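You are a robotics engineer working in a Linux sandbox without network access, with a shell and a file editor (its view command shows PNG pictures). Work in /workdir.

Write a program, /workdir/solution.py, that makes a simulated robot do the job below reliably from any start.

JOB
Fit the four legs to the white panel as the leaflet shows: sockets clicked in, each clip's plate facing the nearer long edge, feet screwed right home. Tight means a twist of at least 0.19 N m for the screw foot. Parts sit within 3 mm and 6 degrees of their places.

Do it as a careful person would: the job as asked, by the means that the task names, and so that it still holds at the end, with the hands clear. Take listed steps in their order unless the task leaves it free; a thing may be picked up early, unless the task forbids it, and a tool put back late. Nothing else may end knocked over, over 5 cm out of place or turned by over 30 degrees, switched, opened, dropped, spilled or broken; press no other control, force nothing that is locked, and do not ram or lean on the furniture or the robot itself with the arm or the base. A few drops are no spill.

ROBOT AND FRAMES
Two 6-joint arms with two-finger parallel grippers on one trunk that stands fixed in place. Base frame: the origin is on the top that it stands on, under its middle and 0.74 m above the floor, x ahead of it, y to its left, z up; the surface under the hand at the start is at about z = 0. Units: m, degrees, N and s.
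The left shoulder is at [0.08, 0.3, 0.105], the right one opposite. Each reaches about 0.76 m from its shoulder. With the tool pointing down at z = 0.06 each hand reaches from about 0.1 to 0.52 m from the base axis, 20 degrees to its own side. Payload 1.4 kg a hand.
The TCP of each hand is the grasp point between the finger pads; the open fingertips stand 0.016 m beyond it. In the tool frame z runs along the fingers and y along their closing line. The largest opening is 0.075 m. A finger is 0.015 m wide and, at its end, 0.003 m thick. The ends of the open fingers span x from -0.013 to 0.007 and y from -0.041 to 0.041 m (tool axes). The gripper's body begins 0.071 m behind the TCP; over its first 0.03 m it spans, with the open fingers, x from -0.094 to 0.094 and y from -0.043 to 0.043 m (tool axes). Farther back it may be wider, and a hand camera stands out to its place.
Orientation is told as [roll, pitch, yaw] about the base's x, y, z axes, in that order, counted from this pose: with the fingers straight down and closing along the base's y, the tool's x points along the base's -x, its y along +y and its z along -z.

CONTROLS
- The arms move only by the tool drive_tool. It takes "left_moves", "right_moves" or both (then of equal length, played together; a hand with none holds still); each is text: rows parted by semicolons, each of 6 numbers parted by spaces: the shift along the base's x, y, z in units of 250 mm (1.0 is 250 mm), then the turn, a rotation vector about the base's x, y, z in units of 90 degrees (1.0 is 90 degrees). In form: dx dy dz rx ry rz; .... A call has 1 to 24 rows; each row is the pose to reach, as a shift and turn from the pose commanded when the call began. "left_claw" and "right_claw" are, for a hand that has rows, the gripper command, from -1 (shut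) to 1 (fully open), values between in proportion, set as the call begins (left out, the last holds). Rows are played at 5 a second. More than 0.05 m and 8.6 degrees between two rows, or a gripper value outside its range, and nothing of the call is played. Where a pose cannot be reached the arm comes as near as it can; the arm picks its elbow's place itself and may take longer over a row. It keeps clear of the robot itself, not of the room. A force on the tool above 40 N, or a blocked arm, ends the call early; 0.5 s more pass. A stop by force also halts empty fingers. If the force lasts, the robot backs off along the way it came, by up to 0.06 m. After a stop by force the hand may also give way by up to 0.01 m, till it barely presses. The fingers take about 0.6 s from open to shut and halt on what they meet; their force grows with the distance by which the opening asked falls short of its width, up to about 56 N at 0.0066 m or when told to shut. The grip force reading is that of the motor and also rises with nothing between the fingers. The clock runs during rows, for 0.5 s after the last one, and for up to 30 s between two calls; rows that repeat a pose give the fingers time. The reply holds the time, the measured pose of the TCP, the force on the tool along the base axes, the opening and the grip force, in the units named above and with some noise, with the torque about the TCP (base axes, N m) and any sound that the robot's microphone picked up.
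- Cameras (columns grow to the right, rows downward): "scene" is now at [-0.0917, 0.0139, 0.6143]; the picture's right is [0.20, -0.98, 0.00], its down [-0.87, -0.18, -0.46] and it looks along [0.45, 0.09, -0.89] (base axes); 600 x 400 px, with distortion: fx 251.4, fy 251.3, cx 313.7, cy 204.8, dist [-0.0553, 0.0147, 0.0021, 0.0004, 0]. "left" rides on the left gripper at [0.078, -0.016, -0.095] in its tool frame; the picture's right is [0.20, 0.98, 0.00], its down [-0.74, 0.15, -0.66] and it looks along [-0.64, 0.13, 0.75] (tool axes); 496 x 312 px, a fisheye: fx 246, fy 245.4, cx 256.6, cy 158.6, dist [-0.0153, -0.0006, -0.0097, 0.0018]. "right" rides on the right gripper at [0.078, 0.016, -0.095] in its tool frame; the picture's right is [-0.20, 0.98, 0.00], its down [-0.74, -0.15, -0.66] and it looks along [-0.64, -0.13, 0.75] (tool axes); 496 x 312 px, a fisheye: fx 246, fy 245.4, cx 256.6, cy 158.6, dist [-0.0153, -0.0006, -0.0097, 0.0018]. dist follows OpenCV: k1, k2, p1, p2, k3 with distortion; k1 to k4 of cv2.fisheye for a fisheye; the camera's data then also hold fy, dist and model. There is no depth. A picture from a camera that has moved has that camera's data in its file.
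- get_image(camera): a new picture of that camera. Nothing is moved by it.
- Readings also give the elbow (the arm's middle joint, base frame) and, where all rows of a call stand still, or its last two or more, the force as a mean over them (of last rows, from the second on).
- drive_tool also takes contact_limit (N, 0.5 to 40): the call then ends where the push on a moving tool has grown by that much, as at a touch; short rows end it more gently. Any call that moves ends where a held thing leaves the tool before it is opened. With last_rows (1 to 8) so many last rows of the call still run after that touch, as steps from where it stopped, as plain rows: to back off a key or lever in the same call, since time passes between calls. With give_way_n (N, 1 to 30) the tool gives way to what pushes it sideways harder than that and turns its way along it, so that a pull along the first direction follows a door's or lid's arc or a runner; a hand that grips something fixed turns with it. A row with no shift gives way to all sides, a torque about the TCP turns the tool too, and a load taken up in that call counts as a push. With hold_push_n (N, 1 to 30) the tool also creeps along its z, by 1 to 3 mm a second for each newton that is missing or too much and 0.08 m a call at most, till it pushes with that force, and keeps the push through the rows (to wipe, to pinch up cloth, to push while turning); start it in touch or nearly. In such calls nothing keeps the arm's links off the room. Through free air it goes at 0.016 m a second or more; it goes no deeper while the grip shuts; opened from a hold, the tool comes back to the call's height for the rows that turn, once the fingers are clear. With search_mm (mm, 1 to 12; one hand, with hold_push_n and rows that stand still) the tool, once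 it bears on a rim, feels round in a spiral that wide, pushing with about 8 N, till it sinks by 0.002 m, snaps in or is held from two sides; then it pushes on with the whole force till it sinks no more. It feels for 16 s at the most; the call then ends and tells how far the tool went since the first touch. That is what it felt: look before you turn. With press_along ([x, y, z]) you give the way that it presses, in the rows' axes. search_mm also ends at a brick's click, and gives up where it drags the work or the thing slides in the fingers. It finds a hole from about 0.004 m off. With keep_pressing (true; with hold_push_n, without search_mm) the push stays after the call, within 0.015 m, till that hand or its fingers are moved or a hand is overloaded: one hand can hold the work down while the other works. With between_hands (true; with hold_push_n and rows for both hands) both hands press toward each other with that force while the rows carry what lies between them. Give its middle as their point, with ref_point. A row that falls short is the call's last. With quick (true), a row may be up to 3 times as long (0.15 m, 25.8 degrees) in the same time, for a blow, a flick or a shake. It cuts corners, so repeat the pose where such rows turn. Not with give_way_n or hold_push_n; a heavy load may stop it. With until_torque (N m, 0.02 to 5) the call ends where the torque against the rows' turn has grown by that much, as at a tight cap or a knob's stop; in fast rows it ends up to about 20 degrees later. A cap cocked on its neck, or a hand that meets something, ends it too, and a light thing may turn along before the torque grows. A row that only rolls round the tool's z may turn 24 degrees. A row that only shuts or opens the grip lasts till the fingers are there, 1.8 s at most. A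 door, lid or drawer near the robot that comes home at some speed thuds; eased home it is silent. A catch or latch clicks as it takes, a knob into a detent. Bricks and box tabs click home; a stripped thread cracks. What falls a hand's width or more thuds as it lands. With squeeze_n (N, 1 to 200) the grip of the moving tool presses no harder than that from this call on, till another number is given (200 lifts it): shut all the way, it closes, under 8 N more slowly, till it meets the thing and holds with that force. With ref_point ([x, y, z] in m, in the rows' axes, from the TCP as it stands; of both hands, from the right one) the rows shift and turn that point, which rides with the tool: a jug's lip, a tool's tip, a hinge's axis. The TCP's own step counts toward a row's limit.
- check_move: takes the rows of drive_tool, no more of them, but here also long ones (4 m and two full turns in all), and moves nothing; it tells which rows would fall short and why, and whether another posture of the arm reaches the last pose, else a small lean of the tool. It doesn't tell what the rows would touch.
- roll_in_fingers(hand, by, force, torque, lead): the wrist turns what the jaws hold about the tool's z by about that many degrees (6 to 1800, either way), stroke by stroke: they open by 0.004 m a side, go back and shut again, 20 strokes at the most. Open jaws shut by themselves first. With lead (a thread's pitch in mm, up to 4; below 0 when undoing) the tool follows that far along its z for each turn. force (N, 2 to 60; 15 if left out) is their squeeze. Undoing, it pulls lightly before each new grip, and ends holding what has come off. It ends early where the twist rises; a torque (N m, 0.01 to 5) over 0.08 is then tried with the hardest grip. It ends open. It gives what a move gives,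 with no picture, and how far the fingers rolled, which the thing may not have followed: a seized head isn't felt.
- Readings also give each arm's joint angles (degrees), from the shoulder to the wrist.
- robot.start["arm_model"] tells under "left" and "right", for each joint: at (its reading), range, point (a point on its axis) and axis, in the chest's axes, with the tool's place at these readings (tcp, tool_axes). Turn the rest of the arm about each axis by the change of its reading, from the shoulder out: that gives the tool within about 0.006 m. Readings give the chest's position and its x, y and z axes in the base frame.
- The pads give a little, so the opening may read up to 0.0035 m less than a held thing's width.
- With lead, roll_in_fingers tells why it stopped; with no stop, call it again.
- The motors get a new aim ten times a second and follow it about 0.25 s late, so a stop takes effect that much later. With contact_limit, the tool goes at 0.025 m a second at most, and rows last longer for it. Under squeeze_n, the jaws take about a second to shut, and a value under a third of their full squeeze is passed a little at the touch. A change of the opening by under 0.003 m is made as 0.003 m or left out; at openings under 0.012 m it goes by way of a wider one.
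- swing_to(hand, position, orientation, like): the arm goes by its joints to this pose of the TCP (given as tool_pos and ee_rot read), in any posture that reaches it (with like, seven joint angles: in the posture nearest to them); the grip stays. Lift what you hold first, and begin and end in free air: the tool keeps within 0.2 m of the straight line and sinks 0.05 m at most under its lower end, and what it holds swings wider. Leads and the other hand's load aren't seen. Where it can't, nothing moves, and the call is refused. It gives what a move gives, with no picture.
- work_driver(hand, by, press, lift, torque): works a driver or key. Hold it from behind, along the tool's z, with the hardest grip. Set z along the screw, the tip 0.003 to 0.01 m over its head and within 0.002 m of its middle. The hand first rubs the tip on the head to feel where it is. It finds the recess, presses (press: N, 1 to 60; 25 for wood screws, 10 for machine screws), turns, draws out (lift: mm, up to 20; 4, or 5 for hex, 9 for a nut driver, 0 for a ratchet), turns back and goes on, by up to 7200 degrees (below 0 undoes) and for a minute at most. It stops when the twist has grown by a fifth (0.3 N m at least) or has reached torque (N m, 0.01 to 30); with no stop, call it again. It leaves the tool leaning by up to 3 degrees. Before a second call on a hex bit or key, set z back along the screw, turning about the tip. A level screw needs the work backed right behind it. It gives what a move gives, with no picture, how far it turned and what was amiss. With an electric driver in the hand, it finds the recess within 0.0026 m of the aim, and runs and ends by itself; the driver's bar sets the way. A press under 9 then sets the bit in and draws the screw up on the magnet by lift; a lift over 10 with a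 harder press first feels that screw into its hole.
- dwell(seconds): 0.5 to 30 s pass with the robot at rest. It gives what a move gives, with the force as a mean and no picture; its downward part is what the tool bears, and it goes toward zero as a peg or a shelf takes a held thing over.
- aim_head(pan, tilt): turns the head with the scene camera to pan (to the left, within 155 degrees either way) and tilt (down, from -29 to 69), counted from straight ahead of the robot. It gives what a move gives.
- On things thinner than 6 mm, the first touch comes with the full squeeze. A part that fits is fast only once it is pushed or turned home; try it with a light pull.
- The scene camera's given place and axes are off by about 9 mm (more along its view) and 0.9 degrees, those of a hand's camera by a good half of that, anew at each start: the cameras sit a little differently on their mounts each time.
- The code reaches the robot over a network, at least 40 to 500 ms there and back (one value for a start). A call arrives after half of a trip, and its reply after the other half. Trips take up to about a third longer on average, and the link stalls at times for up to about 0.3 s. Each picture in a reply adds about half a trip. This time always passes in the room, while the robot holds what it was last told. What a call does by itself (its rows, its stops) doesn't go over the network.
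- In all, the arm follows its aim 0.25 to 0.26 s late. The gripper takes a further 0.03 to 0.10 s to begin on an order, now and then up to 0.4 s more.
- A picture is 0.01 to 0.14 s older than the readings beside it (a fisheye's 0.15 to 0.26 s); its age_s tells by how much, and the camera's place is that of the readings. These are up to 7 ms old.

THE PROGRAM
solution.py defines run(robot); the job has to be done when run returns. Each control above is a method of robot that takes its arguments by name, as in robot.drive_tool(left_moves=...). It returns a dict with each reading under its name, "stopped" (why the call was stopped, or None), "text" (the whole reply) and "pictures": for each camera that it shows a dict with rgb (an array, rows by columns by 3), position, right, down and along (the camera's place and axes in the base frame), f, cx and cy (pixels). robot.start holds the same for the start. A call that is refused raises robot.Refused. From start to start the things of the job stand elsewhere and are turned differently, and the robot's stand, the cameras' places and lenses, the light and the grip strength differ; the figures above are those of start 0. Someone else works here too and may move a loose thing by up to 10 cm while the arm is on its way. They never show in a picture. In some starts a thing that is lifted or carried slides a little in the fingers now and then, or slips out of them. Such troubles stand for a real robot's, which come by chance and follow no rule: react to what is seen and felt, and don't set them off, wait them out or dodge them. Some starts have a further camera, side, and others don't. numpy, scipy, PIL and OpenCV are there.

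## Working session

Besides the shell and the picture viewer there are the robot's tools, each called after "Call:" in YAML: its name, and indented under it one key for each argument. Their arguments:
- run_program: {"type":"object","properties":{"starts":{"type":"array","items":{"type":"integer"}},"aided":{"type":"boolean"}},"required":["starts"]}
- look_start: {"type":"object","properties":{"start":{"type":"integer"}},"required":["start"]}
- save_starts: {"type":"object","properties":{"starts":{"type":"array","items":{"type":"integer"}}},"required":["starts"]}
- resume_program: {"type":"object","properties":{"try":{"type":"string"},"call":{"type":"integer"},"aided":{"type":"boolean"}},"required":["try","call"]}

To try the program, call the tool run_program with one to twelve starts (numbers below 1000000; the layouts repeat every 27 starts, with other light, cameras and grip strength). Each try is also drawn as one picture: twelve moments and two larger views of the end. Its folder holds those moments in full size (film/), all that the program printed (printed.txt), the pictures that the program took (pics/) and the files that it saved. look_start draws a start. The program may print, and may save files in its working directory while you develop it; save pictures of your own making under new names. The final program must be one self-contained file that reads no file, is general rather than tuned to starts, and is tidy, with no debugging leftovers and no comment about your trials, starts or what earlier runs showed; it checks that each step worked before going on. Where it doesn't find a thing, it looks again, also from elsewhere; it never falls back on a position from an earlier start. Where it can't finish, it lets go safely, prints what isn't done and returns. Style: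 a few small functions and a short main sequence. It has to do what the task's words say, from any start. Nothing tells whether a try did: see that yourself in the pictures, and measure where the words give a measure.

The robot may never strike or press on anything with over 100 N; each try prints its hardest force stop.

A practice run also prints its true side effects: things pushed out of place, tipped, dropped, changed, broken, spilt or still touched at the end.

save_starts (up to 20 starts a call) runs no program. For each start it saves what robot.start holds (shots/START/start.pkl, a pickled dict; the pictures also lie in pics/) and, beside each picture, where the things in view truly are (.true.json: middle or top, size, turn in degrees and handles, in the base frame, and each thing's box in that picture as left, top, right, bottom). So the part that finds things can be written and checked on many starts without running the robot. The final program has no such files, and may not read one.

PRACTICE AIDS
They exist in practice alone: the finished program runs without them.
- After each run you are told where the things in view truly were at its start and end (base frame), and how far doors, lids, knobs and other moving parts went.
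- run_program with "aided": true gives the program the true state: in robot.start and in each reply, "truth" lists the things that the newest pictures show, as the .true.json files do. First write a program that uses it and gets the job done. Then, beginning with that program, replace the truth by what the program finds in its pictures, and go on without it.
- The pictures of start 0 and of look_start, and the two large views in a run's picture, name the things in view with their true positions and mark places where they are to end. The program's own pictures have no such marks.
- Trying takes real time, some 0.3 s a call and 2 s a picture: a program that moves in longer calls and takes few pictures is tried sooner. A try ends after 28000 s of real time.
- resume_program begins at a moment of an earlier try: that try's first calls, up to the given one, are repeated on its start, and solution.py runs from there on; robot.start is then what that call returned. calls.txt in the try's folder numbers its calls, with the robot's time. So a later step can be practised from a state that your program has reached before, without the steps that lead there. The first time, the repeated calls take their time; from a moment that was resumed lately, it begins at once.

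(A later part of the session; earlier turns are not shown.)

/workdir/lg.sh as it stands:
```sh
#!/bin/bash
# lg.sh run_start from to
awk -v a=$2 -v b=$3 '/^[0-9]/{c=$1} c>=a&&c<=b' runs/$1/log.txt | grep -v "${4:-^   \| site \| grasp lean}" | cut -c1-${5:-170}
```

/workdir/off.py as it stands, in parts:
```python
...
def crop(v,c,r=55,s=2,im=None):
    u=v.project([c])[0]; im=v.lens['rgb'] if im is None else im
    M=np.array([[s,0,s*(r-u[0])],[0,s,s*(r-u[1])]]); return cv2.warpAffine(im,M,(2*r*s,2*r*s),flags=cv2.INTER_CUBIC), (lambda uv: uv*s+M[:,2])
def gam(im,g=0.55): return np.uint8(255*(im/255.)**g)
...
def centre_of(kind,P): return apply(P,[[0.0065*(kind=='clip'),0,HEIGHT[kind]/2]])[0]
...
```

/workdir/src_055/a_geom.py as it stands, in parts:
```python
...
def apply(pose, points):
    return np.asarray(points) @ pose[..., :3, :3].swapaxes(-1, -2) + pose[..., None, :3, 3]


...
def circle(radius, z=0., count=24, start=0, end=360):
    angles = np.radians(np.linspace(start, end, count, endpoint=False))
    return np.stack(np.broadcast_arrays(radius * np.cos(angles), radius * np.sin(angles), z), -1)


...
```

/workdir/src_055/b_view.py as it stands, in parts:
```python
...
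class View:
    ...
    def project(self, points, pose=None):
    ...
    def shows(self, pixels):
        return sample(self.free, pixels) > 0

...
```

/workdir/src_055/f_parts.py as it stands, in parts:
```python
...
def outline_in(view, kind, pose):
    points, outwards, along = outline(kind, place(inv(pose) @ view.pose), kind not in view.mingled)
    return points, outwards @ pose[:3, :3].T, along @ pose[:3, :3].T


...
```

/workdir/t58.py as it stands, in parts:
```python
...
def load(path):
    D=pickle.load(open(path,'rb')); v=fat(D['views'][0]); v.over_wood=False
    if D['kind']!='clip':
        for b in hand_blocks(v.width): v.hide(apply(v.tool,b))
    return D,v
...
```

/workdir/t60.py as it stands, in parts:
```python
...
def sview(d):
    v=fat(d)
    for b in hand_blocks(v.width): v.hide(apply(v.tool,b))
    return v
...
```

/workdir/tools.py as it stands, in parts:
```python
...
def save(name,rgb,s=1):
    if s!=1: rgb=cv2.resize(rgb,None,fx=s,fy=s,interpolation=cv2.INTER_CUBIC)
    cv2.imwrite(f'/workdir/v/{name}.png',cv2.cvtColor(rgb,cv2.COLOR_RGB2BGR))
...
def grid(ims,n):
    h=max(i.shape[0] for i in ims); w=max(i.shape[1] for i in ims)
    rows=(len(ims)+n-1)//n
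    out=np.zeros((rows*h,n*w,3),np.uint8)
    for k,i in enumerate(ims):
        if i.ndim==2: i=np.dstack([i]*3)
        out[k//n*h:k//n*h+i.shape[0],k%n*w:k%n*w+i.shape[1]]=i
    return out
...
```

```bash
cd /workdir; cat t89.py; cat tools.py; cat off.py | head -40; ls runs/055_start372 | grep fitted; cat src/f_parts.py
```

```text
from t60 import *
D=pickle.load(open('runs/048_start324/shot_322_lost.pkl','rb')); V=[sview(d) for d in D['views']]
ims=[]
def draw(v,P,kind='socket',r=100,z=2):
    im,f=crop(v,centre_of(kind,P),r,z); im=gam(im,0.6); px=v.project(apply(P,outline_in(v,kind,P)[0]))
    for q,ok in zip(f(px),v.shows(px)): cv2.circle(im,tuple(np.int32(q.round())),1*int(ok),(255,0,0),-1)
    return im
for v in V: ims.append(draw(v,D['pose']))
E=pickle.load(open('runs/048_start324/survey_158.pkl','rb')); W=[sview(d) for d in E['views']]
for v in best_views(W,centre_of('socket',D['pose'])): ims.append(draw(v,D['pose'],r=50,z=4))
tools.save('a',tools.grid(ims,3),1)
print(E['panel'][:3,3])
import pickle, cv2, numpy as np, json
def load(n): return pickle.load(open(f'/workdir/shots/{n}/start.pkl','rb'))
def save(name,rgb,s=1):
    if s!=1: rgb=cv2.resize(rgb,None,fx=s,fy=s,interpolation=cv2.INTER_CUBIC)
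    cv2.imwrite(f'/workdir/v/{name}.png',cv2.cvtColor(rgb,cv2.COLOR_RGB2BGR))
def rd(p): return cv2.cvtColor(cv2.imread(p),cv2.COLOR_BGR2RGB)
def grid(ims,n):
    h=max(i.shape[0] for i in ims); w=max(i.shape[1] for i in ims)
    rows=(len(ims)+n-1)//n
    out=np.zeros((rows*h,n*w,3),np.uint8)
    for k,i in enumerate(ims):
        if i.ndim==2: i=np.dstack([i]*3)
        out[k//n*h:k//n*h+i.shape[0],k%n*w:k%n*w+i.shape[1]]=i
    return out
def truth(n):
    out={}
    for c in ('scene','left','right'):
        for t in json.load(open(f'/workdir/shots/{n}/pics/000_{c}.true.json'))['things']:
            out[(t['name'],tuple(t['centre']))]=t
    return list(out.values())
def lpic(path):
    p=json.load(open(path+'.json')); p={k:(np.array(v) if isinstance(v,list) else v) for k,v in p.items()}; p['rgb']=rd(path+'.png'); return p
import solution as S, numpy as np, pickle, tools, cv2
from solution import *
S.DEBUG=print
def fat(d):
    v=View(d['lens'],d['pose']); v.__dict__.update({k:x for k,x in d.items() if k not in('rgb','free')}); return v
class R0:
    start=tools.load(0)
def arm_of(side): return Arm(R0,side)
def data(run):
    D=pickle.load(open(f'runs/{run}/data.pkl','rb')); A={}
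    for h,c in D['cal'].items():
        a=A[h]=arm_of(h); a.offsets,a.sag,a.base,a.mount=c
    D['arms']=A
    for k in('close','survey'):
        D[k]=[A[d['who']].locate(fat(d)) if d['who'] in A else fat(d) for d in D[k]]
    return D
def crop(v,c,r=55,s=2,im=None):
    u=v.project([c])[0]; im=v.lens['rgb'] if im is None else im
    M=np.array([[s,0,s*(r-u[0])],[0,s,s*(r-u[1])]]); return cv2.warpAffine(im,M,(2*r*s,2*r*s),flags=cv2.INTER_CUBIC), (lambda uv: uv*s+M[:,2])
def gam(im,g=0.55): return np.uint8(255*(im/255.)**g)
def tilt_of(P): return np.degrees(np.arccos(np.clip(P[2,2],-1,1)))
def centre_of(kind,P): return apply(P,[[0.0065*(kind=='clip'),0,HEIGHT[kind]/2]])[0]
def drawfit(v,kind,P,r=55,s=2):
    im,f=crop(v,centre_of(kind,P),r,s); im=gam(im,0.7)
    pts=outline_in(v,kind,P)[0]
    for u in f(v.project(apply(P,pts))): cv2.circle(im,tuple(np.int32(u.round())),1,(255,0,0),-1)
    return im
def groups(D):
    G={}
    for v in D['close']: G.setdefault(tuple(v.truth['centre']),[]).append(v)
    return [(KIND[g[0].truth['name']],g[0].truth,g) for g in G.values()]
shot_1339_fitted2.pkl
shot_1587_fitted1.pkl
shot_1825_fitted0.pkl
shot_205_fitted2.pkl
shot_254_fitted1.pkl
shot_307_fitted3.pkl
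shot_584_fitted0.pkl
shot_632_fitted1.pkl
shot_688_fitted0.pkl
shot_739_fitted2.pkl
shot_793_fitted3.pkl
# ---------------------------------------------------------------- the parts and their outlines

# A part's frame has its origin in the middle of its lower end and z along its axis; a clip's plate faces +x.
PROFILES = {'socket': [[(0.007, 0), (0.007, 0.012)], [(0.0268, 0.0125), (0.0268, 0.016)], [(0.0196, 0.016), (0.0196, 0.04)]],
            'tube': [[(0.0158, 0), (0.0158, 0.095)]],
            'clip': [[(0.0205, 0), (0.0205, 0.018)]],
            'foot': [[(0.0105, 0), (0.0105, 0.024)], [(0.0256, 0.024), (0.0256, 0.0355), (0.023, 0.038)]]}  # convex pieces: (radius, z)
HEIGHT = {'panel': 0, 'socket': 0.04, 'tube': 0.095, 'clip': 0.018, 'foot': 0.038}
TIPPED = {'socket': 33, 'tube': 90, 'foot': 58}  # how far a part leans once it has tipped over
LEAST_SCORE = {'socket': 0.32, 'tube': 0.32, 'clip': 0.4, 'foot': 0.32}  # the share of its outline that has to show
MOUTH = {'socket': 0.017, 'tube': 0.0122}
CLIP = np.vstack([circle(0.0166, 0, 15, 0, 161), circle(0.0205, 0, 14, 150, 12),  # half of its cross section
                  [[0.0205, 0.006, 0], [0.026, 0.006, 0], [0.026, 0.022, 0], [0.03, 0.022, 0]]])


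def sides(corners, spacing=0.004):
    """Points along a line of corners, and its direction at each."""
    steps = np.diff(corners, axis=0)
    counts = np.maximum(1, np.round(norm(steps) / spacing)).astype(int)
    side = np.repeat(np.arange(len(steps)), counts)
    parts = (np.cumsum(counts)[side] - np.arange(len(side)) - 0.5) / counts[side]
    return np.array([corners[side] + parts[:, None] * steps[side], (steps / norm(steps)[:, None])[side]])


def silhouette(kind, eye):
    """The outline of a round part as seen from a point in its frame."""
    sight = ([0, 0, HEIGHT[kind] / 2] - eye) / norm([0, 0, HEIGHT[kind] / 2] - eye)
    across = np.linalg.svd([sight])[2][1:].T

    def flat(points):
        return np.float32((points - eye) @ across / ((points - eye) @ sight)[:, None])

    pieces = [np.vstack([circle(radius, z, 40) for radius, z in piece]) for piece in PROFILES[kind]]
    hulls = [piece[cv2.convexHull(flat(piece), returnPoints=False).ravel()] for piece in pieces]
    outline = []
    for hull in hulls:
        points, along = sides(np.vstack([hull, hull[:1]]))
        outwards = np.cross(along, points - eye)
        outwards *= np.sign(((points - hull.mean(0)) * outwards).sum(1))[:, None] / norm(outwards)[:, None]
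        others = [flat(other) for other in hulls if other is not hull]
        bare = [all(cv2.pointPolygonTest(other, spot, False) < 0 for other in others) for spot in flat(points).tolist()]
        outline.append(np.array([points, outwards, along])[:, bare])
    return np.concatenate(outline, 1)


def clip_outline(eye, top_only):
    """The edges of a clip that show from a point in its frame."""
    section, top = np.vstack([CLIP, CLIP[::-1] * [1, -1, 1]]), [0, 0, HEIGHT['clip']]
    points, along = sides(section + top)
    if top_only:
        return points, np.cross(along, [0, 0, 1]), along
    uprights = [corner + [[0, 0, 0], top] for side in (-1, 1) for corner in CLIP[[14, 15, -2, -1]] * [1, side, 1]]
    points, along = np.concatenate([sides(line, 0.003) for line in [section + top, section + [0, 0, 0.0005]] + uprights], 1)
    solid = cv2.erode(cv2.fillPoly(np.zeros((400, 400), np.uint8), [np.int32(section[:, :2] / 0.0002 + 200)], 1), None)
    rays = points + np.linspace(0, 1, 25)[:, None, None] * (eye - points) * (top[2] - points[:, 2:]) / (eye[2] - points[:, 2:])
    hidden = sample(solid, rays / 0.0002 + 200).any(0)
    return np.array([points, np.cross(along, points - eye), along])[:, ~hidden]


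def outline(kind, eye, over_wood):
    """Points where a part shows an edge, the ways to its brighter side, and the ways along it."""
    top = HEIGHT[kind]
    if kind == 'panel':
        return panel_outline(np.eye(4), shift(*eye))
    if kind == 'clip':
        return clip_outline(eye, over_wood)
    edges = silhouette(kind, eye)
    if kind == 'foot' or eye[2] < top + 0.03:
        return edges
    rim = circle(1, 0, 24)
    mouth = np.array([MOUTH[kind] * rim + [0, 0, top], rim, np.cross(rim, [0, 0, 1])])
    if kind == 'tube':  # its top is a bright ring
        ring = np.array([0.0153 * rim + [0, 0, top], -rim, np.cross(rim, [0, 0, 1])])
        edges = np.concatenate([edges[:, edges[0, :, 2] < top - 0.002], ring[:, rim @ eye > 0.03]], 1)
    return np.concatenate([edges, mouth], 1)


def outline_in(view, kind, pose):
    points, outwards, along = outline(kind, place(inv(pose) @ view.pose), kind not in view.mingled)
    return points, outwards @ pose[:3, :3].T, along @ pose[:3, :3].T


def channel_of(view, kind):
    """Wood is less blue than the panel or a clip, and redder than the rest; against other things any change will do."""
    return None if kind in view.mingled else BLUE if kind in ('panel', 'clip') else RED


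def contrast(views, kind, pose, slides, blur=2.5):
    """How well the views show the part's outline at the pose, for each of some slides of it."""
    total, count = 0, 0
    for view in views:
        points, outwards, _ = outline_in(view, kind, pose)
        points = apply(pose, points)
        pixels = view.project(points)
        normals = view.project(points + 1e-4 * outwards) - pixels
        normals *= blur / (norm(normals)[:, None] + 1e-12)
        pixels = view.project(points + slides[:, None])
        rise, level = view.rise(pixels - normals, pixels + normals, channel_of(view, kind))
        seen = view.shows(pixels + normals) & view.shows(pixels - normals)
        total = total + (np.clip(rise / (level + 10) / (0.35 if kind == 'clip' else 0.6), -1, 1) * seen).sum(1)
        count = count + 0.7 * seen.sum(1) + 0.3 * len(points)
    return total / count


def refine(views, kind, pose, freedom, reaches=(6, 3, 2)):
    """Fits the part's outline to the edges in the views; freedom holds the expected shifts and turns."""
    middle = shift(z=HEIGHT[kind] / 2)
    free = np.nonzero(freedom)[0]

    def moved(x):
        change = np.zeros(6)
        change[free] = x[:len(free)] * np.array(freedom)[free]
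        return shift(*change[:3]) @ pose @ middle @ turn(*change[3:]) @ inv(middle)

    def residuals(x):
        now, slips = moved(x), np.r_[x[len(free):], 0, 0].reshape(-1, 2) * 0.7
        return np.concatenate([((view.project(apply(now, points)) + slip - found) * normals).sum(1)
                               for slip, (view, points, found, normals) in zip(slips, marks)]) / (0.35 * reach)

    x = np.zeros(len(free) + 2 * len(views) - 2)  # all views but the last may be a little off
    for reach in reaches:
        marks, now, count = [], moved(x), 0
        for view in views:
            points, outwards, along = outline_in(view, kind, now)
            found, normals, rise = view.edges(apply(now, points), outwards, along, reach + (view is not views[-1]),
                                              channel_of(view, kind))
            marks.append((view, points[rise > 4], found[rise > 4], normals[rise > 4]))
            count += 0.7 * view.shows(found).sum() + 0.3 * len(points)
        x = solve(residuals, x, 3)
    return moved(x), (1 / (1 + residuals(x) ** 2)).sum() / count


def best(fits):
    return max(fits, key=lambda fit: fit[1])


def loose_turns(kind, pose):
    """How far a loose part may be turned from a guess."""
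    return [8, 8, 0] if kind == 'socket' or pose[2, 2] < 0.99 else {'tube': [1, 1, 0], 'clip': [3, 3, 8], 'foot': [3, 3, 0]}[kind]


def find_part(views, kind, near, reach=0.02):
    """The pose of a part that lies near a point, and how much of its outline the views bear out."""
    steps = np.arange(-reach, reach + 1e-6, 0.0025 if kind == 'clip' else 0.004)
    slides = lattice(steps, steps, [0] if kind == 'clip' else [-0.008, 0, 0.008])
    if kind == 'clip':
        turns = turn(z=np.arange(0, 360, 12))
    else:
        turns = turn(*np.vstack([np.zeros(3), circle(TIPPED[kind], count=TIPPED[kind] // 4)]).T)
        if kind == 'tube':  # its height tells whether it stands or lies
            turns = turns[:1] if near[2] > 0.035 else turns[1:]
    guesses = []
    for turned in turns:
        pose = shift(*near) @ turned @ shift(z=-HEIGHT[kind] / 2)
        scores = contrast(views, kind, pose, slides)
        guesses.append((scores.max(), shift(*slides[scores.argmax()]) @ pose))
    guesses.sort(key=lambda guess: -guess[0])
    return best(refine(views, kind, pose, [0.005] * 3 + loose_turns(kind, pose), (5, 4, 3, 2)) for _, pose in guesses[:3])
```

```bash
cd /workdir; grep -h " fitted " runs/05[0-5]_*/log.txt | awk '{print $3}' | sort -n | head -20 | tr '\n' ' '; echo; grep -h " fitted " runs/05[0-5]_*/log.txt | wc -l; cat src/b_view.py; cat src/z_debug.py
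```

```text
0.1723 0.3158 0.4946 0.503 0.5462 0.5518 0.5704 0.5798 0.586 0.5882 0.5911 0.5918 0.5932 0.6027 0.6034 0.6062 0.608 0.6137 0.6153 0.6214 
139
# ---------------------------------------------------------------- pictures

RED, BLUE = 0, 2


def sample(image, pixels):
    return ndimage.map_coordinates(image, [pixels[..., 1], pixels[..., 0]], order=1, mode='nearest')


def given_pose(picture):
    pose = shift(*picture['position'])
    pose[:3, :3] = np.transpose([picture['right'], picture['down'], picture['along']])
    return pose


class View:
    """A picture with its lens, its pose and a map of the pixels that show the room."""

    def __init__(self, picture, pose):
        self.lens, self.pose = picture, pose
        self.mingled = ()  # the kinds of part that are not seen against wood
        self.rgb = cv2.GaussianBlur(picture['rgb'].astype(np.float32), (0, 0), 0.7)
        rows, columns = np.indices(self.rgb.shape[:2])
        self.free = np.zeros(rows.shape, np.uint8)
        self.free[3:-3, 3:-3] = 1
        if picture['model'] == 'fisheye':
            self.free[np.hypot(columns - picture['cx'], rows - picture['cy']) > 1.03 * picture['f']] = 0

    def project(self, points, pose=None):
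        x, y, z = np.moveaxis(apply(inv(self.pose if pose is None else pose), points), -1, 0)
        k, radius = self.lens['dist'], np.hypot(x, y) + 1e-9
        if self.lens['model'] == 'fisheye':
            angle = np.minimum(np.arctan2(radius, z), 1.4)
            scale = angle * np.polyval([k[3], k[2], k[1], k[0], 1], angle ** 2) / radius
            x, y = x * scale, y * scale
        else:
            z = np.maximum(z, radius / 5)
            x, y, r2 = x / z, y / z, (radius / z) ** 2
            scale = np.polyval([k[4], k[1], k[0], 1], r2) + 2 * (k[2] * y + k[3] * x)
            x, y = x * scale + k[3] * r2, y * scale + k[2] * r2
        return np.stack([self.lens['cx'] + self.lens['f'] * x, self.lens['cy'] + self.lens['fy'] * y], -1)

    def shows(self, pixels):
        return sample(self.free, pixels) > 0

    def hide(self, points, margin=3):
        """Rules out the pixels of a convex body."""
        hull = cv2.convexHull(np.int32(self.project(points).round()))
        cv2.fillConvexPoly(self.free, hull, 0)
        cv2.polylines(self.free, [hull], True, 0, 2 * margin)

    def rise(self, dark, light, channel):
        """The rise in brightness from some pixels to others, and their mean brightness."""
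        if channel is None:
            (red, _), (blue, level) = self.rise(dark, light, RED), self.rise(dark, light, BLUE)
            return np.hypot(red, blue), level
        dark, light = sample(self.rgb[..., channel], dark), sample(self.rgb[..., channel], light)
        return light - dark, (light + dark) / 2

    def edges(self, points, outwards, along, reach, channel):
        """Seeks a rise in a channel (None: any change) across an outline: gives pixels, normals and rises."""
        pixels = self.project(points)
        tangents = self.project(points + 1e-4 * along) - pixels
        normals = tangents[:, ::-1] * [1, -1] / (norm(tangents)[:, None] + 1e-12)
        normals *= np.sign(((self.project(points + 1e-4 * outwards) - pixels) * normals).sum(1))[:, None]
        steps = np.arange(-reach - 1, reach + 1.1, 0.5)
        across = pixels[:, None] + steps[:, None] * normals[:, None]
        rises = self.rise(across[:, :-2], across[:, 2:], channel)[0]
        best = rises[:, 1:-1].argmax(1) + 1
        before, peak, after = (rises[np.arange(len(best)), best + k] for k in (-1, 0, 1))
        offsets = steps[best + 1] + 0.25 * np.clip((before - after) / (before - 2 * peak + after - 1e-6), -2, 2)
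        found = pixels + offsets[:, None] * normals
        sure = self.shows(pixels) & self.shows(found) & (peak >= np.maximum(before, after))
        return found, normals, peak * sure


import pickle, time
np.set_printoptions(precision=4, suppress=True, linewidth=200)
_LOG = []; SPY = []
KIND = {'leg socket': 'socket', 'leg tube': 'tube', 'plinth clip': 'clip', 'screw foot': 'foot'}
def DEBUG(*a, sep=' '):
    if not _LOG: _LOG.append(open('log.txt', 'w'))
    _LOG[0].write(('%d ' % SPY[0].calls if SPY else '') + sep.join(('%.4g' % x if isinstance(x, (float, np.floating)) else str(x)) for x in a) + '\n'); _LOG[0].flush()
def DUMP(name, thing):
    pickle.dump(thing, open(name + '.pkl', 'wb'))
def slim(v): return dict(v.__dict__, rgb=None, free=None)
class Spy:
    """counts calls and keeps the newest truth"""
    def __init__(s, robot): s.r = robot; s.start = robot.start; s.Refused = robot.Refused; s.truth = []; s.last = []; s.calls = 0; s.pics = 0; s.note(robot.start); SPY[:] = [s]
    def note(s, r):
        for t in r.get('truth') or []:
            s.truth = [u for u in s.truth if not (u['name'] == t['name'] and norm(np.subtract(u['centre'], t['centre'])) < 0.03)] + [t]
        s.last = r.get('truth') or s.last
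    def __getattr__(s, k):
        def f(**a):
            if s.calls > 3600: raise RuntimeError('too many calls')
            s.calls += 1; r = getattr(s.r, k)(**a); s.note(r)
            heard = [l for l in r['text'].split('\n') if l.startswith('heard')]
            heard += [l[:150] for l in r['text'].split('\n') if 'out of reach' in l]
            if r['stopped'] or heard: DEBUG('!!', k, r['stopped'] or '', *heard)
            return r
        return f
_TR = []
def TRACE(arm, rows):
    if not _TR: _TR.append(open('trace.txt', 'w'))
    _TR[0].write(' '.join('%.4f' % v for v in [SPY[0].calls, arm.sign, rows, bool(arm.reply['stopped']), arm.width, *arm.aim, *arm.joints, *arm.force, *arm.torque, *place(arm.tool)]) + '\n'); _TR[0].flush()
def MM(x): return np.round(np.asarray(x) * 1000, 1)
def TRUE(part, newest=False):
    c = place(part.pose @ shift(0.0065 * (part.kind == 'clip'), 0, HEIGHT[part.kind] / 2)); tilt = np.degrees(np.arccos(min(1, part.pose[2, 2])))
    out = '%s tilt %.0f' % (c.round(3), tilt) + (' yaw %.1f' % yaw_of(part.pose) if part.kind == 'clip' else '')
    ts = [t for t in (SPY[0].last if newest else SPY[0].truth) if t['name'] in KIND and (not newest or KIND[t['name']] == part.kind)] if SPY else []
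    if not ts: return out
    t = min(ts, key=lambda t: norm(t['centre'] - c) + 0.03 * (KIND[t['name']] != part.kind))
    return out + ' | %s off %s tilt %d yaw %d' % (KIND[t['name']] if KIND[t['name']] != part.kind else 'ok', MM(c - t['centre']).round().astype(int), t['tilt'], (t['yaw'] + (90 if part.kind == 'clip' else 180)) % 360 - 180 + (0 if part.kind != 'clip' else 0) if part.kind != 'clip' else (t['yaw'] + 90) % 360 - 180)
def state_of(bench):
    return dict({k: v for k, v in bench.__dict__.items() if k not in ('robot', 'arms', 'loose', 'legs')}, loose=[(p.kind, p.pose) for p in bench.loose], legs=[{k: p.pose for k, p in leg.items()} for leg in bench.legs],
                arms=[{k: v for k, v in a.__dict__.items() if k not in ('robot', 'reply', 'held')} for a in bench.arms], calls=SPY[0].calls if SPY else 0)
def SURVEYED(bench, views): DUMP('survey_%d' % SPY[0].calls, dict(state_of(bench), views=[slim(v) for v in views], truth=SPY[0].truth))
def CHECK(bench):
    bench.arms[0].drive([bench.arms[0].aim]); DEBUG('CHECKPOINT'); DUMP('state_%d' % SPY[0].calls, state_of(bench))
SHOTS = []
def KEEP(tag, views, part):
    SHOTS.append(dict(tag=tag, call=SPY[0].calls, views=[slim(v) for v in views], kind=part.kind, pose=part.pose, truth=SPY[0].last)); DUMP('shot_%d_%s' % (SPY[0].calls, tag), SHOTS.pop())
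def restore(bench, st):
    bench.__dict__.update({k: v for k, v in st.items() if k not in ('arms', 'loose', 'legs', 'calls', 'views', 'truth')})
    bench.loose = [Part(*p) for p in st['loose']]; bench.legs = [{k: Part(k, p) for k, p in leg.items()} for leg in st['legs']]
    for a, d in zip(bench.arms, st['arms']): a.__dict__.update(d)
    if SPY: SPY[0].calls = st['calls']
    return bench
def LEG(hand, snap=False):
    if snap and SPY[0].last: SPY[0].get_image(camera=hand.arm.side)
    out = {}
    for t in SPY[0].last:
        if t['name'] in KIND and norm((t['centre'] - place(hand.hole))[:2]) < 0.03: out[KIND[t['name']]] = t
    s = ' '.join('%s %.0f/%d' % (k[0], (t['yaw'] + 270 * (k == 'clip') - yaw_of(hand.hole) * (k == 'clip') + 180) % 360 - 180, t['tilt']) for k, t in sorted(out.items()))
    if 'foot' in out and 'tube' in out: s += ' z %.3f rel %d' % (out['foot']['centre'][2], (out['foot']['yaw'] - out['tube']['yaw']) % 360)
    return s
```

```bash
cd /workdir; cat > t95.py <<'E'
from t60 import *
import sys
ims=[]
def draw(v,P,kind,r=110,z=2):
    im,f=crop(v,centre_of(kind,P),r,z); im=gam(im,0.6); px=v.project(apply(P,outline_in(v,kind,P)[0]))
    for q,ok in zip(f(px),v.shows(px)): cv2.circle(im,tuple(np.int32(q.round())),1*int(ok),(255,0,0),-1)
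    return im
for f in sys.argv[1:]:
    D=pickle.load(open(f,'rb')); v=sview(D['views'][0])
    ims.append(draw(v,D['pose'],D['kind']))
tools.save('a',tools.grid(ims,3),1)
E
grep -H " fitted 0.3158" runs/05[0-5]_*/log.txt; python t95.py runs/055_start372/shot_1825_fitted0.pkl runs/055_start372/shot_1587_fitted1.pkl runs/055_start372/shot_1339_fitted2.pkl
```

```text
runs/055_start372/log.txt:688   fitted 0.3158 [ 3.  -0.3 -4.6] [ 0.5  0.2 -0. ] [0.376 0.096 0.066] tilt 1 | ok off [19 -2 -6] tilt 3 yaw -126
```

View /workdir/v/a.png

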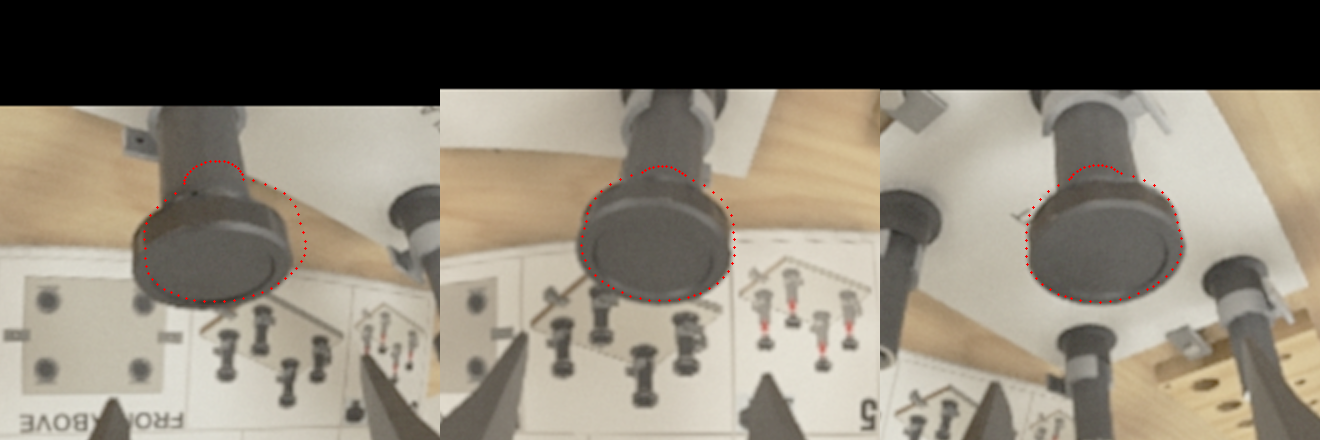

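```bash
cd /workdir; ./lg.sh 055_start353 790 1400 'hop|push|way|  fits| site ' 200 | head -90
```

```text
801    hop [1.2 0.6] True [  0.3   1.5 -10.6] [ 1.  -0.7  0. ]
805   binds [ 0.2 -0.1 38.7] [0.1 0.4 5.6]
814   seated [-0.2 -0.4  0.9] [0.9 0.  5.7]
824 CHECKPOINT
824 move clip leg None risk 12.39 right [ 0.2232 -0.367   0.04  ] [ 0.13 -0.08  0.  ]
826   grasp lean -5 risk 4.091 [-25. -13. 132.  54.  -3.   2.]
829   look 0.9695 [ 0.23  -0.371  0.042] tilt 9 yaw -24.4 | ok off [-13  -4   4] tilt 9 yaw -24
829   grasp lean -5 risk 4.083 [-24. -13. 132.  54.  -2.   2.]
832   look 0.9754 [ 0.23  -0.371  0.043] tilt 9 yaw -24.4 | ok off [-13  -4   5] tilt 9 yaw -24
832   grasp lean -5 risk 4.107 [-24. -13. 132.  54.  -2.   2.]
835   look 0.9636 [ 0.23  -0.371  0.043] tilt 9 yaw -24.4 | ok off [-13  -4   5] tilt 9 yaw -24
835   grasp lean -5 risk 4.127 [-24. -13. 132.  54.  -2.   2.]
842   shut [-0.7  0.7 -0.1] [-0.8 -0.3  0.1] 40.3
847   fits 0.5483 0.5447
847   load [-1.7 -0.   0.4] [-0.5 -1.3 -1.1] 40.3 [ 0.231 -0.372  0.088] tilt 10 yaw -23.0 | ok off [-13  -3   4] tilt 9 yaw -23
847   carry risk 2.732 [ 75.   6. 112.  64.   0. -12.]
850   fits 0.5121 0.5167
850   load [-0.3 -0.1  0.2] [-0.   0.4 -0.1] 40.3 [ 0.129 -0.074  0.054] tilt 1 yaw 90.0 | ok off [-15   2   0] tilt 0 yaw 89
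858   down [ 0.2  0.8 -0.4] [0.1 2.1 5.1]
864 move clip leg 3 risk 5.281 left [ 0.1301 -0.0797  0.0091] direct
866   grasp lean 10 risk 5.281 [-80.  28.  91.  47.   2.   9.]
869   look 0.08175 [ 0.132 -0.072  0.009] tilt 0 yaw 90.1 | ok off [-62  64   0] tilt 0 yaw 91
869 FAILED a clip is no longer where it was
959 site foot 0.8817 {'foot': 0.88, 'socket': 0.38} [ 0.17  -0.453  0.025] tilt 2 | ok off [-13  -4   6] tilt 0 yaw -111
959 site foot 0.8772 {'foot': 0.88, 'socket': 0.4} [0.084 0.07  0.02 ] tilt 1 | ok off [-15   0   1] tilt 0 yaw 176
959 site foot 0.8077 {'foot': 0.81, 'socket': 0.37} [ 0.361 -0.439  0.027] tilt 2 | ok off [-14  -3   8] tilt 0 yaw -88
959 site clip 0.784 {'clip': 0.78} [ 0.179 -0.136  0.01 ] tilt 1 yaw 90.4 | ok off [-15   0   1] tilt 0 yaw 91
959 site foot 0.7581 {'foot': 0.76, 'socket': 0.36, 'tube': 0.33} [ 0.404 -0.302  0.024] tilt 3 | ok off [-14  -2   5] tilt 3 yaw -53
959 survey
   foot [ 0.17  -0.453  0.025] tilt 2 | ok off [-13  -4   6] tilt 0 yaw -111
   foot [0.084 0.07  0.02 ] tilt 1 | ok off [-15   0   1] tilt 0 yaw 176
   foot [ 0.361 -0.439  0.027] tilt 2 | ok off [-14  -3   8] tilt 0 yaw -88
   clip [ 0.179 -0.136  0.01 ] tilt 1 yaw 90.4 | ok off [-15   0   1] tilt 0 yaw 91
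   foot [ 0.404 -0.302  0.024] tilt 3 | ok off [-14  -2   5] tilt 3 yaw -53
960 CHECKPOINT
960 move clip leg 3 risk 5.338 left [ 0.1791 -0.1423  0.0105] direct
962   grasp lean 25 risk 5.338 [-72.  30.  89.  34.  12.  24.]
965   look 0.8058 [ 0.178 -0.138  0.009] tilt 2 yaw 89.4 | ok off [-16  -2   0] tilt 0 yaw 91
965   grasp lean 25 risk 7.814 [-72.  30.  90.  33.  13.  24.]
968   look 0.8003 [ 0.178 -0.137  0.009] tilt 2 yaw 89.9 | ok off [-16  -2   0] tilt 0 yaw 91
968   grasp lean 25 risk 6.913 [-72.  30.  90.  32.  13.  24.]
971   look 0.8178 [ 0.177 -0.138  0.009] tilt 2 yaw 89.7 | ok off [-17  -2   0] tilt 0 yaw 91
971   grasp lean 25 risk 7.021 [-72.  30.  90.  32.  13.  24.]
974   met 0.2101 -0.1379 0.02522 [-2.2  7.1  7.3]
974 FAILED the fingers met something at a clip
1058 site foot 0.902 {'foot': 0.9, 'socket': 0.41} [ 0.169 -0.452  0.026] tilt 1 | ok off [-14  -4   7] tilt 0 yaw -111
1058 site foot 0.8703 {'foot': 0.87, 'socket': 0.43} [0.085 0.07  0.02 ] tilt 1 | ok off [-14   0   2] tilt 0 yaw 176
1058 site clip 0.8141 {'clip': 0.81} [ 0.179 -0.136  0.01 ] tilt 0 yaw 90.2 | ok off [-15   0   1] tilt 0 yaw 91
1058 site foot 0.7695 {'foot': 0.77, 'socket': 0.4, 'tube': 0.33} [ 0.405 -0.303  0.024] tilt 3 | ok off [-13  -3   5] tilt 3 yaw -53
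1058 site foot 0.7685 {'foot': 0.77, 'socket': 0.42} [ 0.362 -0.439  0.026] tilt 0 | ok off [-13  -3   7] tilt 0 yaw -88
1058 survey
   foot [ 0.169 -0.452  0.026] tilt 1 | ok off [-14  -4   7] tilt 0 yaw -111
   foot [0.085 0.07  0.02 ] tilt 1 | ok off [-14   0   2] tilt 0 yaw 176
   clip [ 0.179 -0.136  0.01 ] tilt 0 yaw 90.2 | ok off [-15   0   1] tilt 0 yaw 91
   foot [ 0.405 -0.303  0.024] tilt 3 | ok off [-13  -3   5] tilt 3 yaw -53
   foot [ 0.362 -0.439  0.026] tilt 0 | ok off [-13  -3   7] tilt 0 yaw -88
1059 CHECKPOINT
1059 FAILED no clip can be got to its place
1154 site foot 0.8913 {'foot': 0.89, 'socket': 0.43} [ 0.17  -0.453  0.025] tilt 2 | ok off [-13  -5   6] tilt 0 yaw -111
1154 site foot 0.853 {'foot': 0.85, 'socket': 0.42} [0.084 0.07  0.021] tilt 1 | ok off [-15   0   2] tilt 0 yaw 176
1154 site clip 0.7957 {'clip': 0.8} [ 0.179 -0.136  0.009] tilt 1 yaw 90.1 | ok off [-16   0   0] tilt 0 yaw 91
1154 site foot 0.7841 {'foot': 0.78, 'socket': 0.41} [ 0.361 -0.439  0.025] tilt 2 | ok off [-14  -3   6] tilt 0 yaw -88
1154 site foot 0.7586 {'foot': 0.76, 'socket': 0.39} [ 0.404 -0.302  0.023] tilt 4 | ok off [-14  -2   4] tilt 3 yaw -53
1154 survey
   foot [ 0.17  -0.453  0.025] tilt 2 | ok off [-13  -5   6] tilt 0 yaw -111
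   foot [0.084 0.07  0.021] tilt 1 | ok off [-15   0   2] tilt 0 yaw 176
   clip [ 0.179 -0.136  0.009] tilt 1 yaw 90.1 | ok off [-16   0   0] tilt 0 yaw 91
   foot [ 0.361 -0.439  0.025] tilt 2 | ok off [-14  -3   6] tilt 0 yaw -88
   foot [ 0.404 -0.302  0.023] tilt 4 | ok off [-14  -2   4] tilt 3 yaw -53
1155 CHECKPOINT
1155 FAILED no clip can be got to its place
1247 site foot 0.9204 {'foot': 0.92, 'socket': 0.41} [ 0.169 -0.452  0.026] tilt 1 | ok off [-14  -4   7] tilt 0 yaw -111
1247 site foot 0.8799 {'foot': 0.88, 'socket': 0.42} [0.083 0.07  0.02 ] tilt 1 | ok off [-16   0   1] tilt 0 yaw 176
1247 site clip 0.8103 {'clip': 0.81} [ 0.179 -0.136  0.009] tilt 1 yaw 90.2 | ok off [-15   0   0] tilt 0 yaw 91
1247 site foot 0.7535 {'foot': 0.75, 'socket': 0.39} [ 0.405 -0.303  0.023] tilt 2 | ok off [-13  -3   4] tilt 3 yaw -53
1247 site foot 0.724 {'foot': 0.72, 'socket': 0.38} [ 0.362 -0.439  0.026] tilt 1 | ok off [-13  -4   7] tilt 0 yaw -88
1247 survey
   foot [ 0.169 -0.452  0.026] tilt 1 | ok off [-14  -4   7] tilt 0 yaw -111
   foot [0.083 0.07  0.02 ] tilt 1 | ok off [-16   0   1] tilt 0 yaw 176
   clip [ 0.179 -0.136  0.009] tilt 1 yaw 90.2 | ok off [-15   0   0] tilt 0 yaw 91
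   foot [ 0.405 -0.303  0.023] tilt 2 | ok off [-13  -3   4] tilt 3 yaw -53
   foot [ 0.362 -0.439  0.026] tilt 1 | ok off [-13  -4   7] tilt 0 yaw -88
1248 CHECKPOINT
1248 FAILED no clip can be got to its place
1343 site foot 0.9112 {'foot': 0.91, 'socket': 0.42} [ 0.169 -0.453  0.026] tilt 2 | ok off [-14  -5   7] tilt 0 yaw -111
1343 site foot 0.823 {'foot': 0.82, 'socket': 0.42} [0.083 0.071 0.02 ] tilt 0 | ok off [-16   0   1] tilt 0 yaw 176
1343 site clip 0.8124 {'clip': 0.81} [ 0.179 -0.136  0.01 ] tilt 0 yaw 90.1 | ok off [-15   0   1] tilt 0 yaw 91
1343 site foot 0.7896 {'foot': 0.79, 'socket': 0.42} [ 0.362 -0.439  0.025] tilt 2 | ok off [-13  -3   6] tilt 0 yaw -88
1343 site foot 0.7327 {'foot': 0.73, 'socket': 0.42} [ 0.404 -0.303  0.023] tilt 4 | ok off [-14  -3   4] tilt 3 yaw -53
1343 survey
```

```bash
cd /workdir; cat src/m_screw.py src/c_arm.py
```

```text
# ---------------------------------------------------------------- screwing a foot home

HOME = 0.0775  # the lower end of a foot that is home, over the panel
THREAD = 1150  # degrees that run a foot down, with some to spare
TIGHT = 0.19 + 0.03  # as the wrist feels it, with its own friction
WAYS = 0, -30, 30, -60, 60, -90, 90  # to wedge a tube, counted from the clip's plate


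class Twister:
    """A hand at a leg's foot. The tube stands loose in its socket, and only friction keeps it from turning along:
    pressing down is enough to run the foot in, and for the last twist the tube is also tipped and wedged over, best
    toward the clip's plate. Tipped away from the plate, it takes the clip along."""

    def __init__(self, bench, leg):
        self.hole, self.parts = bench.hole(leg), bench.legs[leg]
        self.angle = self.give = self.tilt = self.way = self.wedge = 0
        self.arm, self.half, self.wedging_way, self.grasp, self.above = self.choose_grasp(bench)

    def choose_grasp(self, bench):
        """The arm, half of its stroke, the way to wedge the tube, the grasp and the pose from which it is reached."""
        def risks_over(half, tilt=0, way=0, lift=0, force=NO_FORCE):
            risk = grasp_risks(arm, 'foot', self.foot(0, tilt, way), blocks, lift, 0, (self.hole @ turn(z=way))[:3, :3] @ force)
            return [ndimage.maximum_filter1d(risk, 2 * k + 1, mode='wrap') for k in half]

        entry = np.searchsorted(LEANS, np.maximum(LEANS, 15))  # an upright hand cannot rise far near the shoulder
        choices = []
        for arm in bench.arms:
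            blocks = bench.blocks(arm, self.parts['foot'])
            always = np.maximum(risks_over([0], lift=0.035)[0][entry], *risks_over([2], 6, 180, force=10 * DOWN))
            turning = risks_over(range(7), force=18 * DOWN)
            for way in WAYS:
                wedging, = risks_over([2], 6, way, force=[9.5, 0, -36])
                for half in 3, 4, 5, 6:
                    risk = np.max([always, wedging, turning[half]], 0) + 24 / half + abs(way) / 30
                    choices.append((risk.min(), arm, 10 * half, way, *np.unravel_index(risk.argmin(), risk.shape)))
        risk, arm, half, way, lean, spin = min(choices, key=lambda choice: choice[0])
        if risk == np.inf:
            raise Failed('a foot cannot be turned')
        DEBUG('screw', 'risk', risk - 240 / half, arm.side, 'half', half, 'way', way, 'lean', LEANS[lean], arm.readings_for(self.foot(0) @ grasps('foot')[lean, spin]).round())
        return arm, half, way, grasps('foot')[lean, spin], shift(z=0.035) @ self.foot(0) @ grasps('foot')[entry[lean], spin]

    def foot(self, angles, tilt=0, way=0):
        """The foot's pose, with the tube tipped over its lower edge some way round from the nearer long edge."""
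        edge = turn(z=way) @ shift(0.016, 0, SEAT['tube'])
        return self.hole @ edge @ turn(y=tilt) @ inv(edge) @ shift(z=HOME - 0.0015) @ turn(z=angles)

    def go(self, end, push=0, step=0.04):
        """Turns the hand about the leg, pressing on the foot."""
        feet = self.foot(np.linspace(self.angle, end, 2 + int(abs(end - self.angle) / 10))[1:], self.tilt, self.way)
        joints, caps, self.angle = self.arm.readings_for(feet @ self.grasp), place(feet @ shift(z=0.031)), end
        push = min(push, 1 / strain(self.arm.lead(joints, caps, DOWN)).max())
        force, moment = [[self.wedge, 0, -push], [0, 0.02 * self.wedge, 0]] @ (self.hole @ turn(z=self.way))[:3, :3].T
        if not self.arm.follow(joints + self.give + self.arm.lead(joints, caps, force, moment), step):
            raise Failed('the hand was stopped while it turned a foot')

    def twist(self):
        """The twist that the hand feels about the foot."""
        cap = place(self.arm.tool @ inv(self.grasp) @ shift(z=0.031))
        return (self.arm.torque + np.cross(place(self.arm.tool) - cap, self.arm.force))[2]

    def take(self, angle, push):
        """Grips the foot with the hand turned by an angle, and presses on it."""
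        self.go(angle)
        self.arm.settle(self.foot(angle) @ self.grasp, 0.0015, 2)
        self.arm.grip(0)
        if not holds(self.arm, 'foot'):
            raise Failed('the fingers missed a foot')
        self.go(angle, push, 0.015)

    def tip(self, push, tilt, way, wedge=0):
        self.give = self.arm.joints - self.arm.readings_for(self.foot(self.angle) @ self.grasp)
        self.tilt, self.way, self.wedge = tilt, way, wedge
        self.go(self.angle, push, 0.005)

    def release(self):
        """Lets go; a leg that was tipped is first pressed straight into the panel again."""
        if self.tilt:
            self.tilt = self.wedge = 0
            self.go(self.angle, PUSH, 0.01)
            DEBUG('   pressed', self.arm.force)
        self.give = 0
        self.go(self.angle, 2, 0.015)
        self.arm.grip(opening('foot'))

    def run_down(self):
        """One stroke; gives the degrees that the foot went."""
        self.take(self.half, 18)
        self.go(-self.half, 18)
        DEBUG('   stroke', self.twist(), self.arm.force, MM(place(self.arm.tool) - place(self.foot(self.angle) @ self.grasp)))
        self.release()
        return 2 * self.half - 7

    def tighten(self, enough):
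        """One stroke against the thread's end; gives the twist that the foot stood."""
        push, twists = PUSH, []
        self.take(22, 26)
        self.tip(push, 6, self.wedging_way, 9.5)
        for angle in range(18, -23, -4):
            push = np.clip(push + 0.6 * (PUSH - norm(self.arm.force)), 25, 42)
            self.go(angle, push)
            twists.append(self.twist())
            if sum(twists[-6:]) / 6 > enough:
                break
        DEBUG('   tighten', enough, push, (self.arm.aim - self.arm.joints).round(1), np.mean(twists[-6:]), np.round(twists, 2), self.arm.force, MM(place(self.arm.tool) - place(self.foot(self.angle, 6, self.way) @ self.grasp)), LEG(self, True))
        self.release()
        return np.mean(twists[-6:])

    def find_clip(self):
        """Looks from both sides how far the clip's plate faces askew."""
        views = []
        for angle in sorted([-self.half, self.half], key=lambda angle: abs(angle - self.angle)):
            self.go(angle)
            views.append(self.arm.look())
        pose, score = find_fitted(views, self.parts, 'clip', [0.0015] * 3 + [1, 1, 6], range(-24, 13, 6))
        if score < 0.36:
            pose, score = find_fitted(views, self.parts, 'clip', [0.0015] * 3 + [1, 1, 6], range(-177, 180, 6))
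        DEBUG('  clip', score, yaw_of(inv(self.hole) @ pose), MM(place(pose) - place(self.parts['clip'].pose)), LEG(self))
        KEEP('clip', views, Part('clip', pose))
        if score < 0.25:
            raise Failed('a clip is not to be seen on its leg')
        return yaw_of(inv(self.hole) @ pose)

    def straighten_clip(self):
        """Turns the clip toward the edge, tipping the tube farther while it does not follow; gives what is left."""
        askew, tilt = self.find_clip(), 5.5
        for _ in range(8):
            if abs(askew) < 2.5:
                break
            before, start = askew, np.clip(askew / 2, -20, 20)
            self.take(start, 8.5)
            self.tip(10, tilt, askew + 180)
            self.go(-start, 10)
            DEBUG('   turn', start, tilt, self.twist(), self.arm.force, LEG(self, True))
            self.release()
            askew = self.find_clip()
            tilt = min(tilt + 0.4 * ((before - askew) / start < 0.8), 7.1)
        return askew


def screw_home(bench, leg):
    """Runs a foot down, tightens it, and turns the clip to face the edge."""
    hand = Twister(bench, leg)
    arm = hand.arm
    bench.park(but=arm)
    arm.grip(opening('foot'))
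    bench.travel(arm, arm.readings_for(hand.above))
    if not arm.slide_to(hand.foot(0) @ hand.grasp):
        raise Failed('the fingers met something at a foot')
    for margin in 0.03, 0.02, 0.01, 0:
        if bench.thread_left[leg] is not None:
            while bench.thread_left[leg] > 0:
                bench.thread_left[leg] -= hand.run_down()
            twist = hand.tighten(TIGHT + margin)
            bench.thread_left[leg] = None if twist > TIGHT + margin else 200 * (twist < 0.1)
    if bench.thread_left[leg] is not None:
        raise Failed('a foot does not come tight')
    hand.parts['foot'].pose = hand.hole @ shift(z=HOME)
    askew = hand.straighten_clip()
    hand.go(0)
    arm.slide_to(hand.above)
    if abs(askew) > 4.5:
        raise Failed('a clip stays askew')
    bench.finished.append(leg)


# ---------------------------------------------------------------- the arms

OPEN = 0.075
FINGER = [(0.016, -0.001, 0.003), (0, -0.015, 0.005), (-0.02, -0.035, 0.011), (-0.04, -0.06, 0.018),
          (-0.055, -0.095, 0.026), (-0.085, -0.095, 0.028)]  # cross sections: z, back edge, thickness
STIFFNESS = np.array([80, 80, 80, 10, 10, 10])  # N m per radian
MOST_LEAD = np.array([9.2, 9.2, 9.2, 16, 16, 16])  # with a joint's aim farther ahead, the arm may count as blocked
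FRICTION = np.array([0.2, 0.35, 0.5, 0.3, 0.3, 0.3])  # how far each joint trails its aim
BACKLASH = np.array([0.14, 0.01, 0.01, 0.02, 0.05, 0.05])  # play that the readings do not show
SMALL_TURNS = turn(*np.transpose(sorted(lattice(*[np.arange(-7.5, 8, 1.5)] * 3), key=norm)))


def box(xs, ys, zs):
    return lattice(xs, ys, zs)


def hand_blocks(width):
    """The fingers and their slide as convex blocks in the tool's frame."""
    blocks = [box([-0.095, 0.007], [-0.045, 0.045], [-0.085, -0.07])]
    for side in (-1, 1):
        cuts = [box([back, 0.007], side * (width / 2 + np.array([0, thick])), [z]) for z, back, thick in FINGER]
        blocks += [np.vstack(pair) for pair in zip(cuts, cuts[1:])]
    return blocks


def gravity_load(joints):
    """The torque that the arm's own weight puts on each joint."""
    shoulder, elbow, wrist = np.moveaxis(np.sin(np.radians(np.cumsum(joints[..., 1:4], -1) - [0, 14, 0])), -1, 0)
    loads = np.cumsum([1.6 * wrist, 5.1 * elbow, 8.4 * shoulder], 0)[::-1]
    return np.stack([0 * wrist, *loads, 0 * wrist, 0 * wrist], -1)


def strain(lead):
    return (abs(lead) / MOST_LEAD).max(-1)


class Arm:
    """One arm. Its poses are true ones: the readings corrected by the calibration."""

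    def __init__(self, robot, side):
        self.robot, self.side, self.sign = robot, side, np.sign(SHOULDERS[side][1])
        self.offsets, self.sag, self.play = np.zeros((3, 6))
        self.joints = self.held = None
        self.base, self.clicks, self.adrift = np.eye(4), 0, False
        self.read(robot.start)
        self.aim = self.joints
        self.mount = self.given_mount = inv(tool_at(side, self.joints)) @ given_pose(robot.start['pictures'][side])

    def read(self, reply):
        reading = shift(*reply[self.side + '_tool_pos'])
        reading[:3, :3] = Rotation.from_euler('xyz', reply[self.side + '_ee_rot'], degrees=True).as_matrix()
        joints = joints_for(self.side, reading @ FINGERS_DOWN)
        if self.joints is not None:
            self.play = np.clip(self.play + joints - self.joints, -BACKLASH, BACKLASH)
        self.joints, self.reply = joints, reply
        self.width = reply[self.side + '_grip_width']
        self.force, self.torque = (np.array(reply[self.side + name]) for name in ('_wrist_force', '_torque'))
        heard = ' '.join(line for line in reply['text'].splitlines() if line.startswith('heard'))
        self.clicks += ('snap' in heard) - ('pop' in heard)
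        return reply

    def links(self, joints):
        return [self.base @ link for link in link_poses(self.side, joints + self.offsets + self.sag * gravity_load(joints))]

    def true_tool(self, joints):
        return self.links(joints)[-1]

    @property
    def tool(self):
        return self.true_tool(self.joints - self.play)

    def readings_for(self, tool):
        joints = joints_for(self.side, inv(self.base) @ tool) - self.offsets
        return joints - self.sag * gravity_load(joints - self.sag * gravity_load(joints))

    def drive(self, aims, width=None, **options):
        """One call through the given joint aims; tells whether it got to the end."""
        start, poses = tool_at(self.side, self.aim), tool_at(self.side, np.array(aims))
        rows = np.hstack([(place(poses) - place(start)) / 0.25, turn_between(start, poses) / 90])
        options[self.side + '_moves'] = '; '.join(' '.join('%.6f' % value for value in row) for row in rows)
        if width is not None:
            options[self.side + '_claw'] = float(np.clip(2 * width / OPEN - 1, -1, 1))
        self.aim = aims[-1]
        reply = self.read(self.robot.drive_tool(**options))
        TRACE(self, len(aims))
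        slack = strain(self.aim - self.joints) > 0.85 and norm(self.force) < 14  # a block after the last row is not told
        if slack and not reply['stopped']: DEBUG('!! silent')  # DEBUG
        short = slack or bool(reply['stopped']) or 'out of reach' in reply['text']
        if short or self.adrift:
            self.anchor()
        return not short

    def anchor(self):
        """After a stop the robot's aim is unknown, until a swing to where the arm stands sets it anew."""
        position, orientation, like = (list(self.reply[self.side + name]) for name in ('_tool_pos', '_ee_rot', '_joint angles'))
        try:
            self.adrift = bool(self.read(self.robot.swing_to(hand=self.side, position=position, orientation=orientation, like=like))['stopped'])
        except self.robot.Refused as trouble:
            DEBUG('!! anchor refused', trouble)
            self.adrift = True
        self.aim = self.joints

    def follow(self, path, step=0.04):
        """Goes through a list of joint angles; tells whether it got to the end."""
        if joint_room(np.array(path)).min() < -6:
            raise Failed('a pose is out of the %s arm\'s reach' % self.side)
        corners = np.vstack([self.aim, np.clip(path, *JOINT_RANGE)])
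        fine = np.vstack([np.linspace(a, b, 40) for a, b in zip(corners, corners[1:])])
        poses = tool_at(self.side, fine)
        steps = np.maximum(norm(np.diff(place(poses), axis=0)) / step, norm(turn_between(poses[:-1], poses[1:])) / 7)
        way = np.r_[0, np.cumsum(steps)]
        marks = np.linspace(0, way[-1], int(way[-1]) + 2)[1:]
        aims = np.transpose([np.interp(marks, way, column) for column in fine.T])
        return all(self.drive(aims[first:first + 24]) for first in range(0, len(aims), 24))

    def step_to(self, tool):
        """A short move that allows for the joints' friction. At the end of a joint's range the tool leans a little."""
        goals = self.readings_for(tool @ SMALL_TURNS)
        error = goals[(joint_room(goals) > 1).argmax()] - (self.joints - self.play)
        way = np.sign(error) * (abs(error) > 0.06)
        return self.follow([self.aim + way * (abs(error) + np.maximum(0, 0.6 * FRICTION - way * (self.aim - self.joints)))])

    def slide_to(self, tool, step=0.012):
        """Goes straight to a pose, step by step; tells whether nothing held it up."""
        start, way, turned = self.tool, place(tool) - place(self.tool), turn_between(self.tool, tool)
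        for part in np.linspace(0, 1, 2 + int(max(norm(way) / step, norm(turned) / 4)))[1:]:
            pose = turn(*part * turned) @ start
            pose[:3, 3] = place(start) + part * way
            stepped = self.step_to(pose)
            lag, push = np.array([place(pose) - place(self.tool), -self.force]) @ way / (norm(way) + 1e-9)
            if not stepped or lag > (0.0015 if push > 18 else 0.004 + step / 5):
                return False
        return True

    def settle(self, tool, within=0.0007, tries=6):
        for _ in range(tries):
            if norm(place(self.tool) - place(tool)) < within and norm(turn_between(self.tool, tool)) < 1:
                break
            self.step_to(tool)

    def lead(self, joints, point, force, moment=0):
        """How far the aims must lead the joints for a force at a point, and a moment."""
        links = self.links(joints)
        pivots = [SHOULDERS[self.side]] + [place(link) for link in links]
        return np.degrees(np.stack([(link[..., :3, axis] * (np.cross(point - pivot, force) + moment)).sum(-1)
                                    for link, pivot, axis in zip(links, pivots, (2, 1, 1, 1, 0, 2))], -1) / STIFFNESS)

    def push(self, force):
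        """Presses the held part down from where it stands."""
        return self.follow([self.joints + self.lead(self.joints, place(self.tool @ self.held.pose), [0, 0, -force])], 0.008)

    def grip(self, width, squeeze=200):
        self.drive([self.aim], width, squeeze_n=squeeze)

    def hide_in(self, view):
        for block in hand_blocks(self.width):
            view.hide(apply(self.tool, block))

    def look(self, whole=False):
        """A view from the hand's camera; the fingers are ruled out unless the whole is asked for."""
        self.drive([self.aim])
        view = View(self.robot.get_image(camera=self.side)['pictures'][self.side], self.tool @ self.mount)
        view.joints = self.joints - self.play
        view.tool, view.width = self.tool, self.width  # DEBUG
        if not whole:
            self.hide_in(view)
        return view
```

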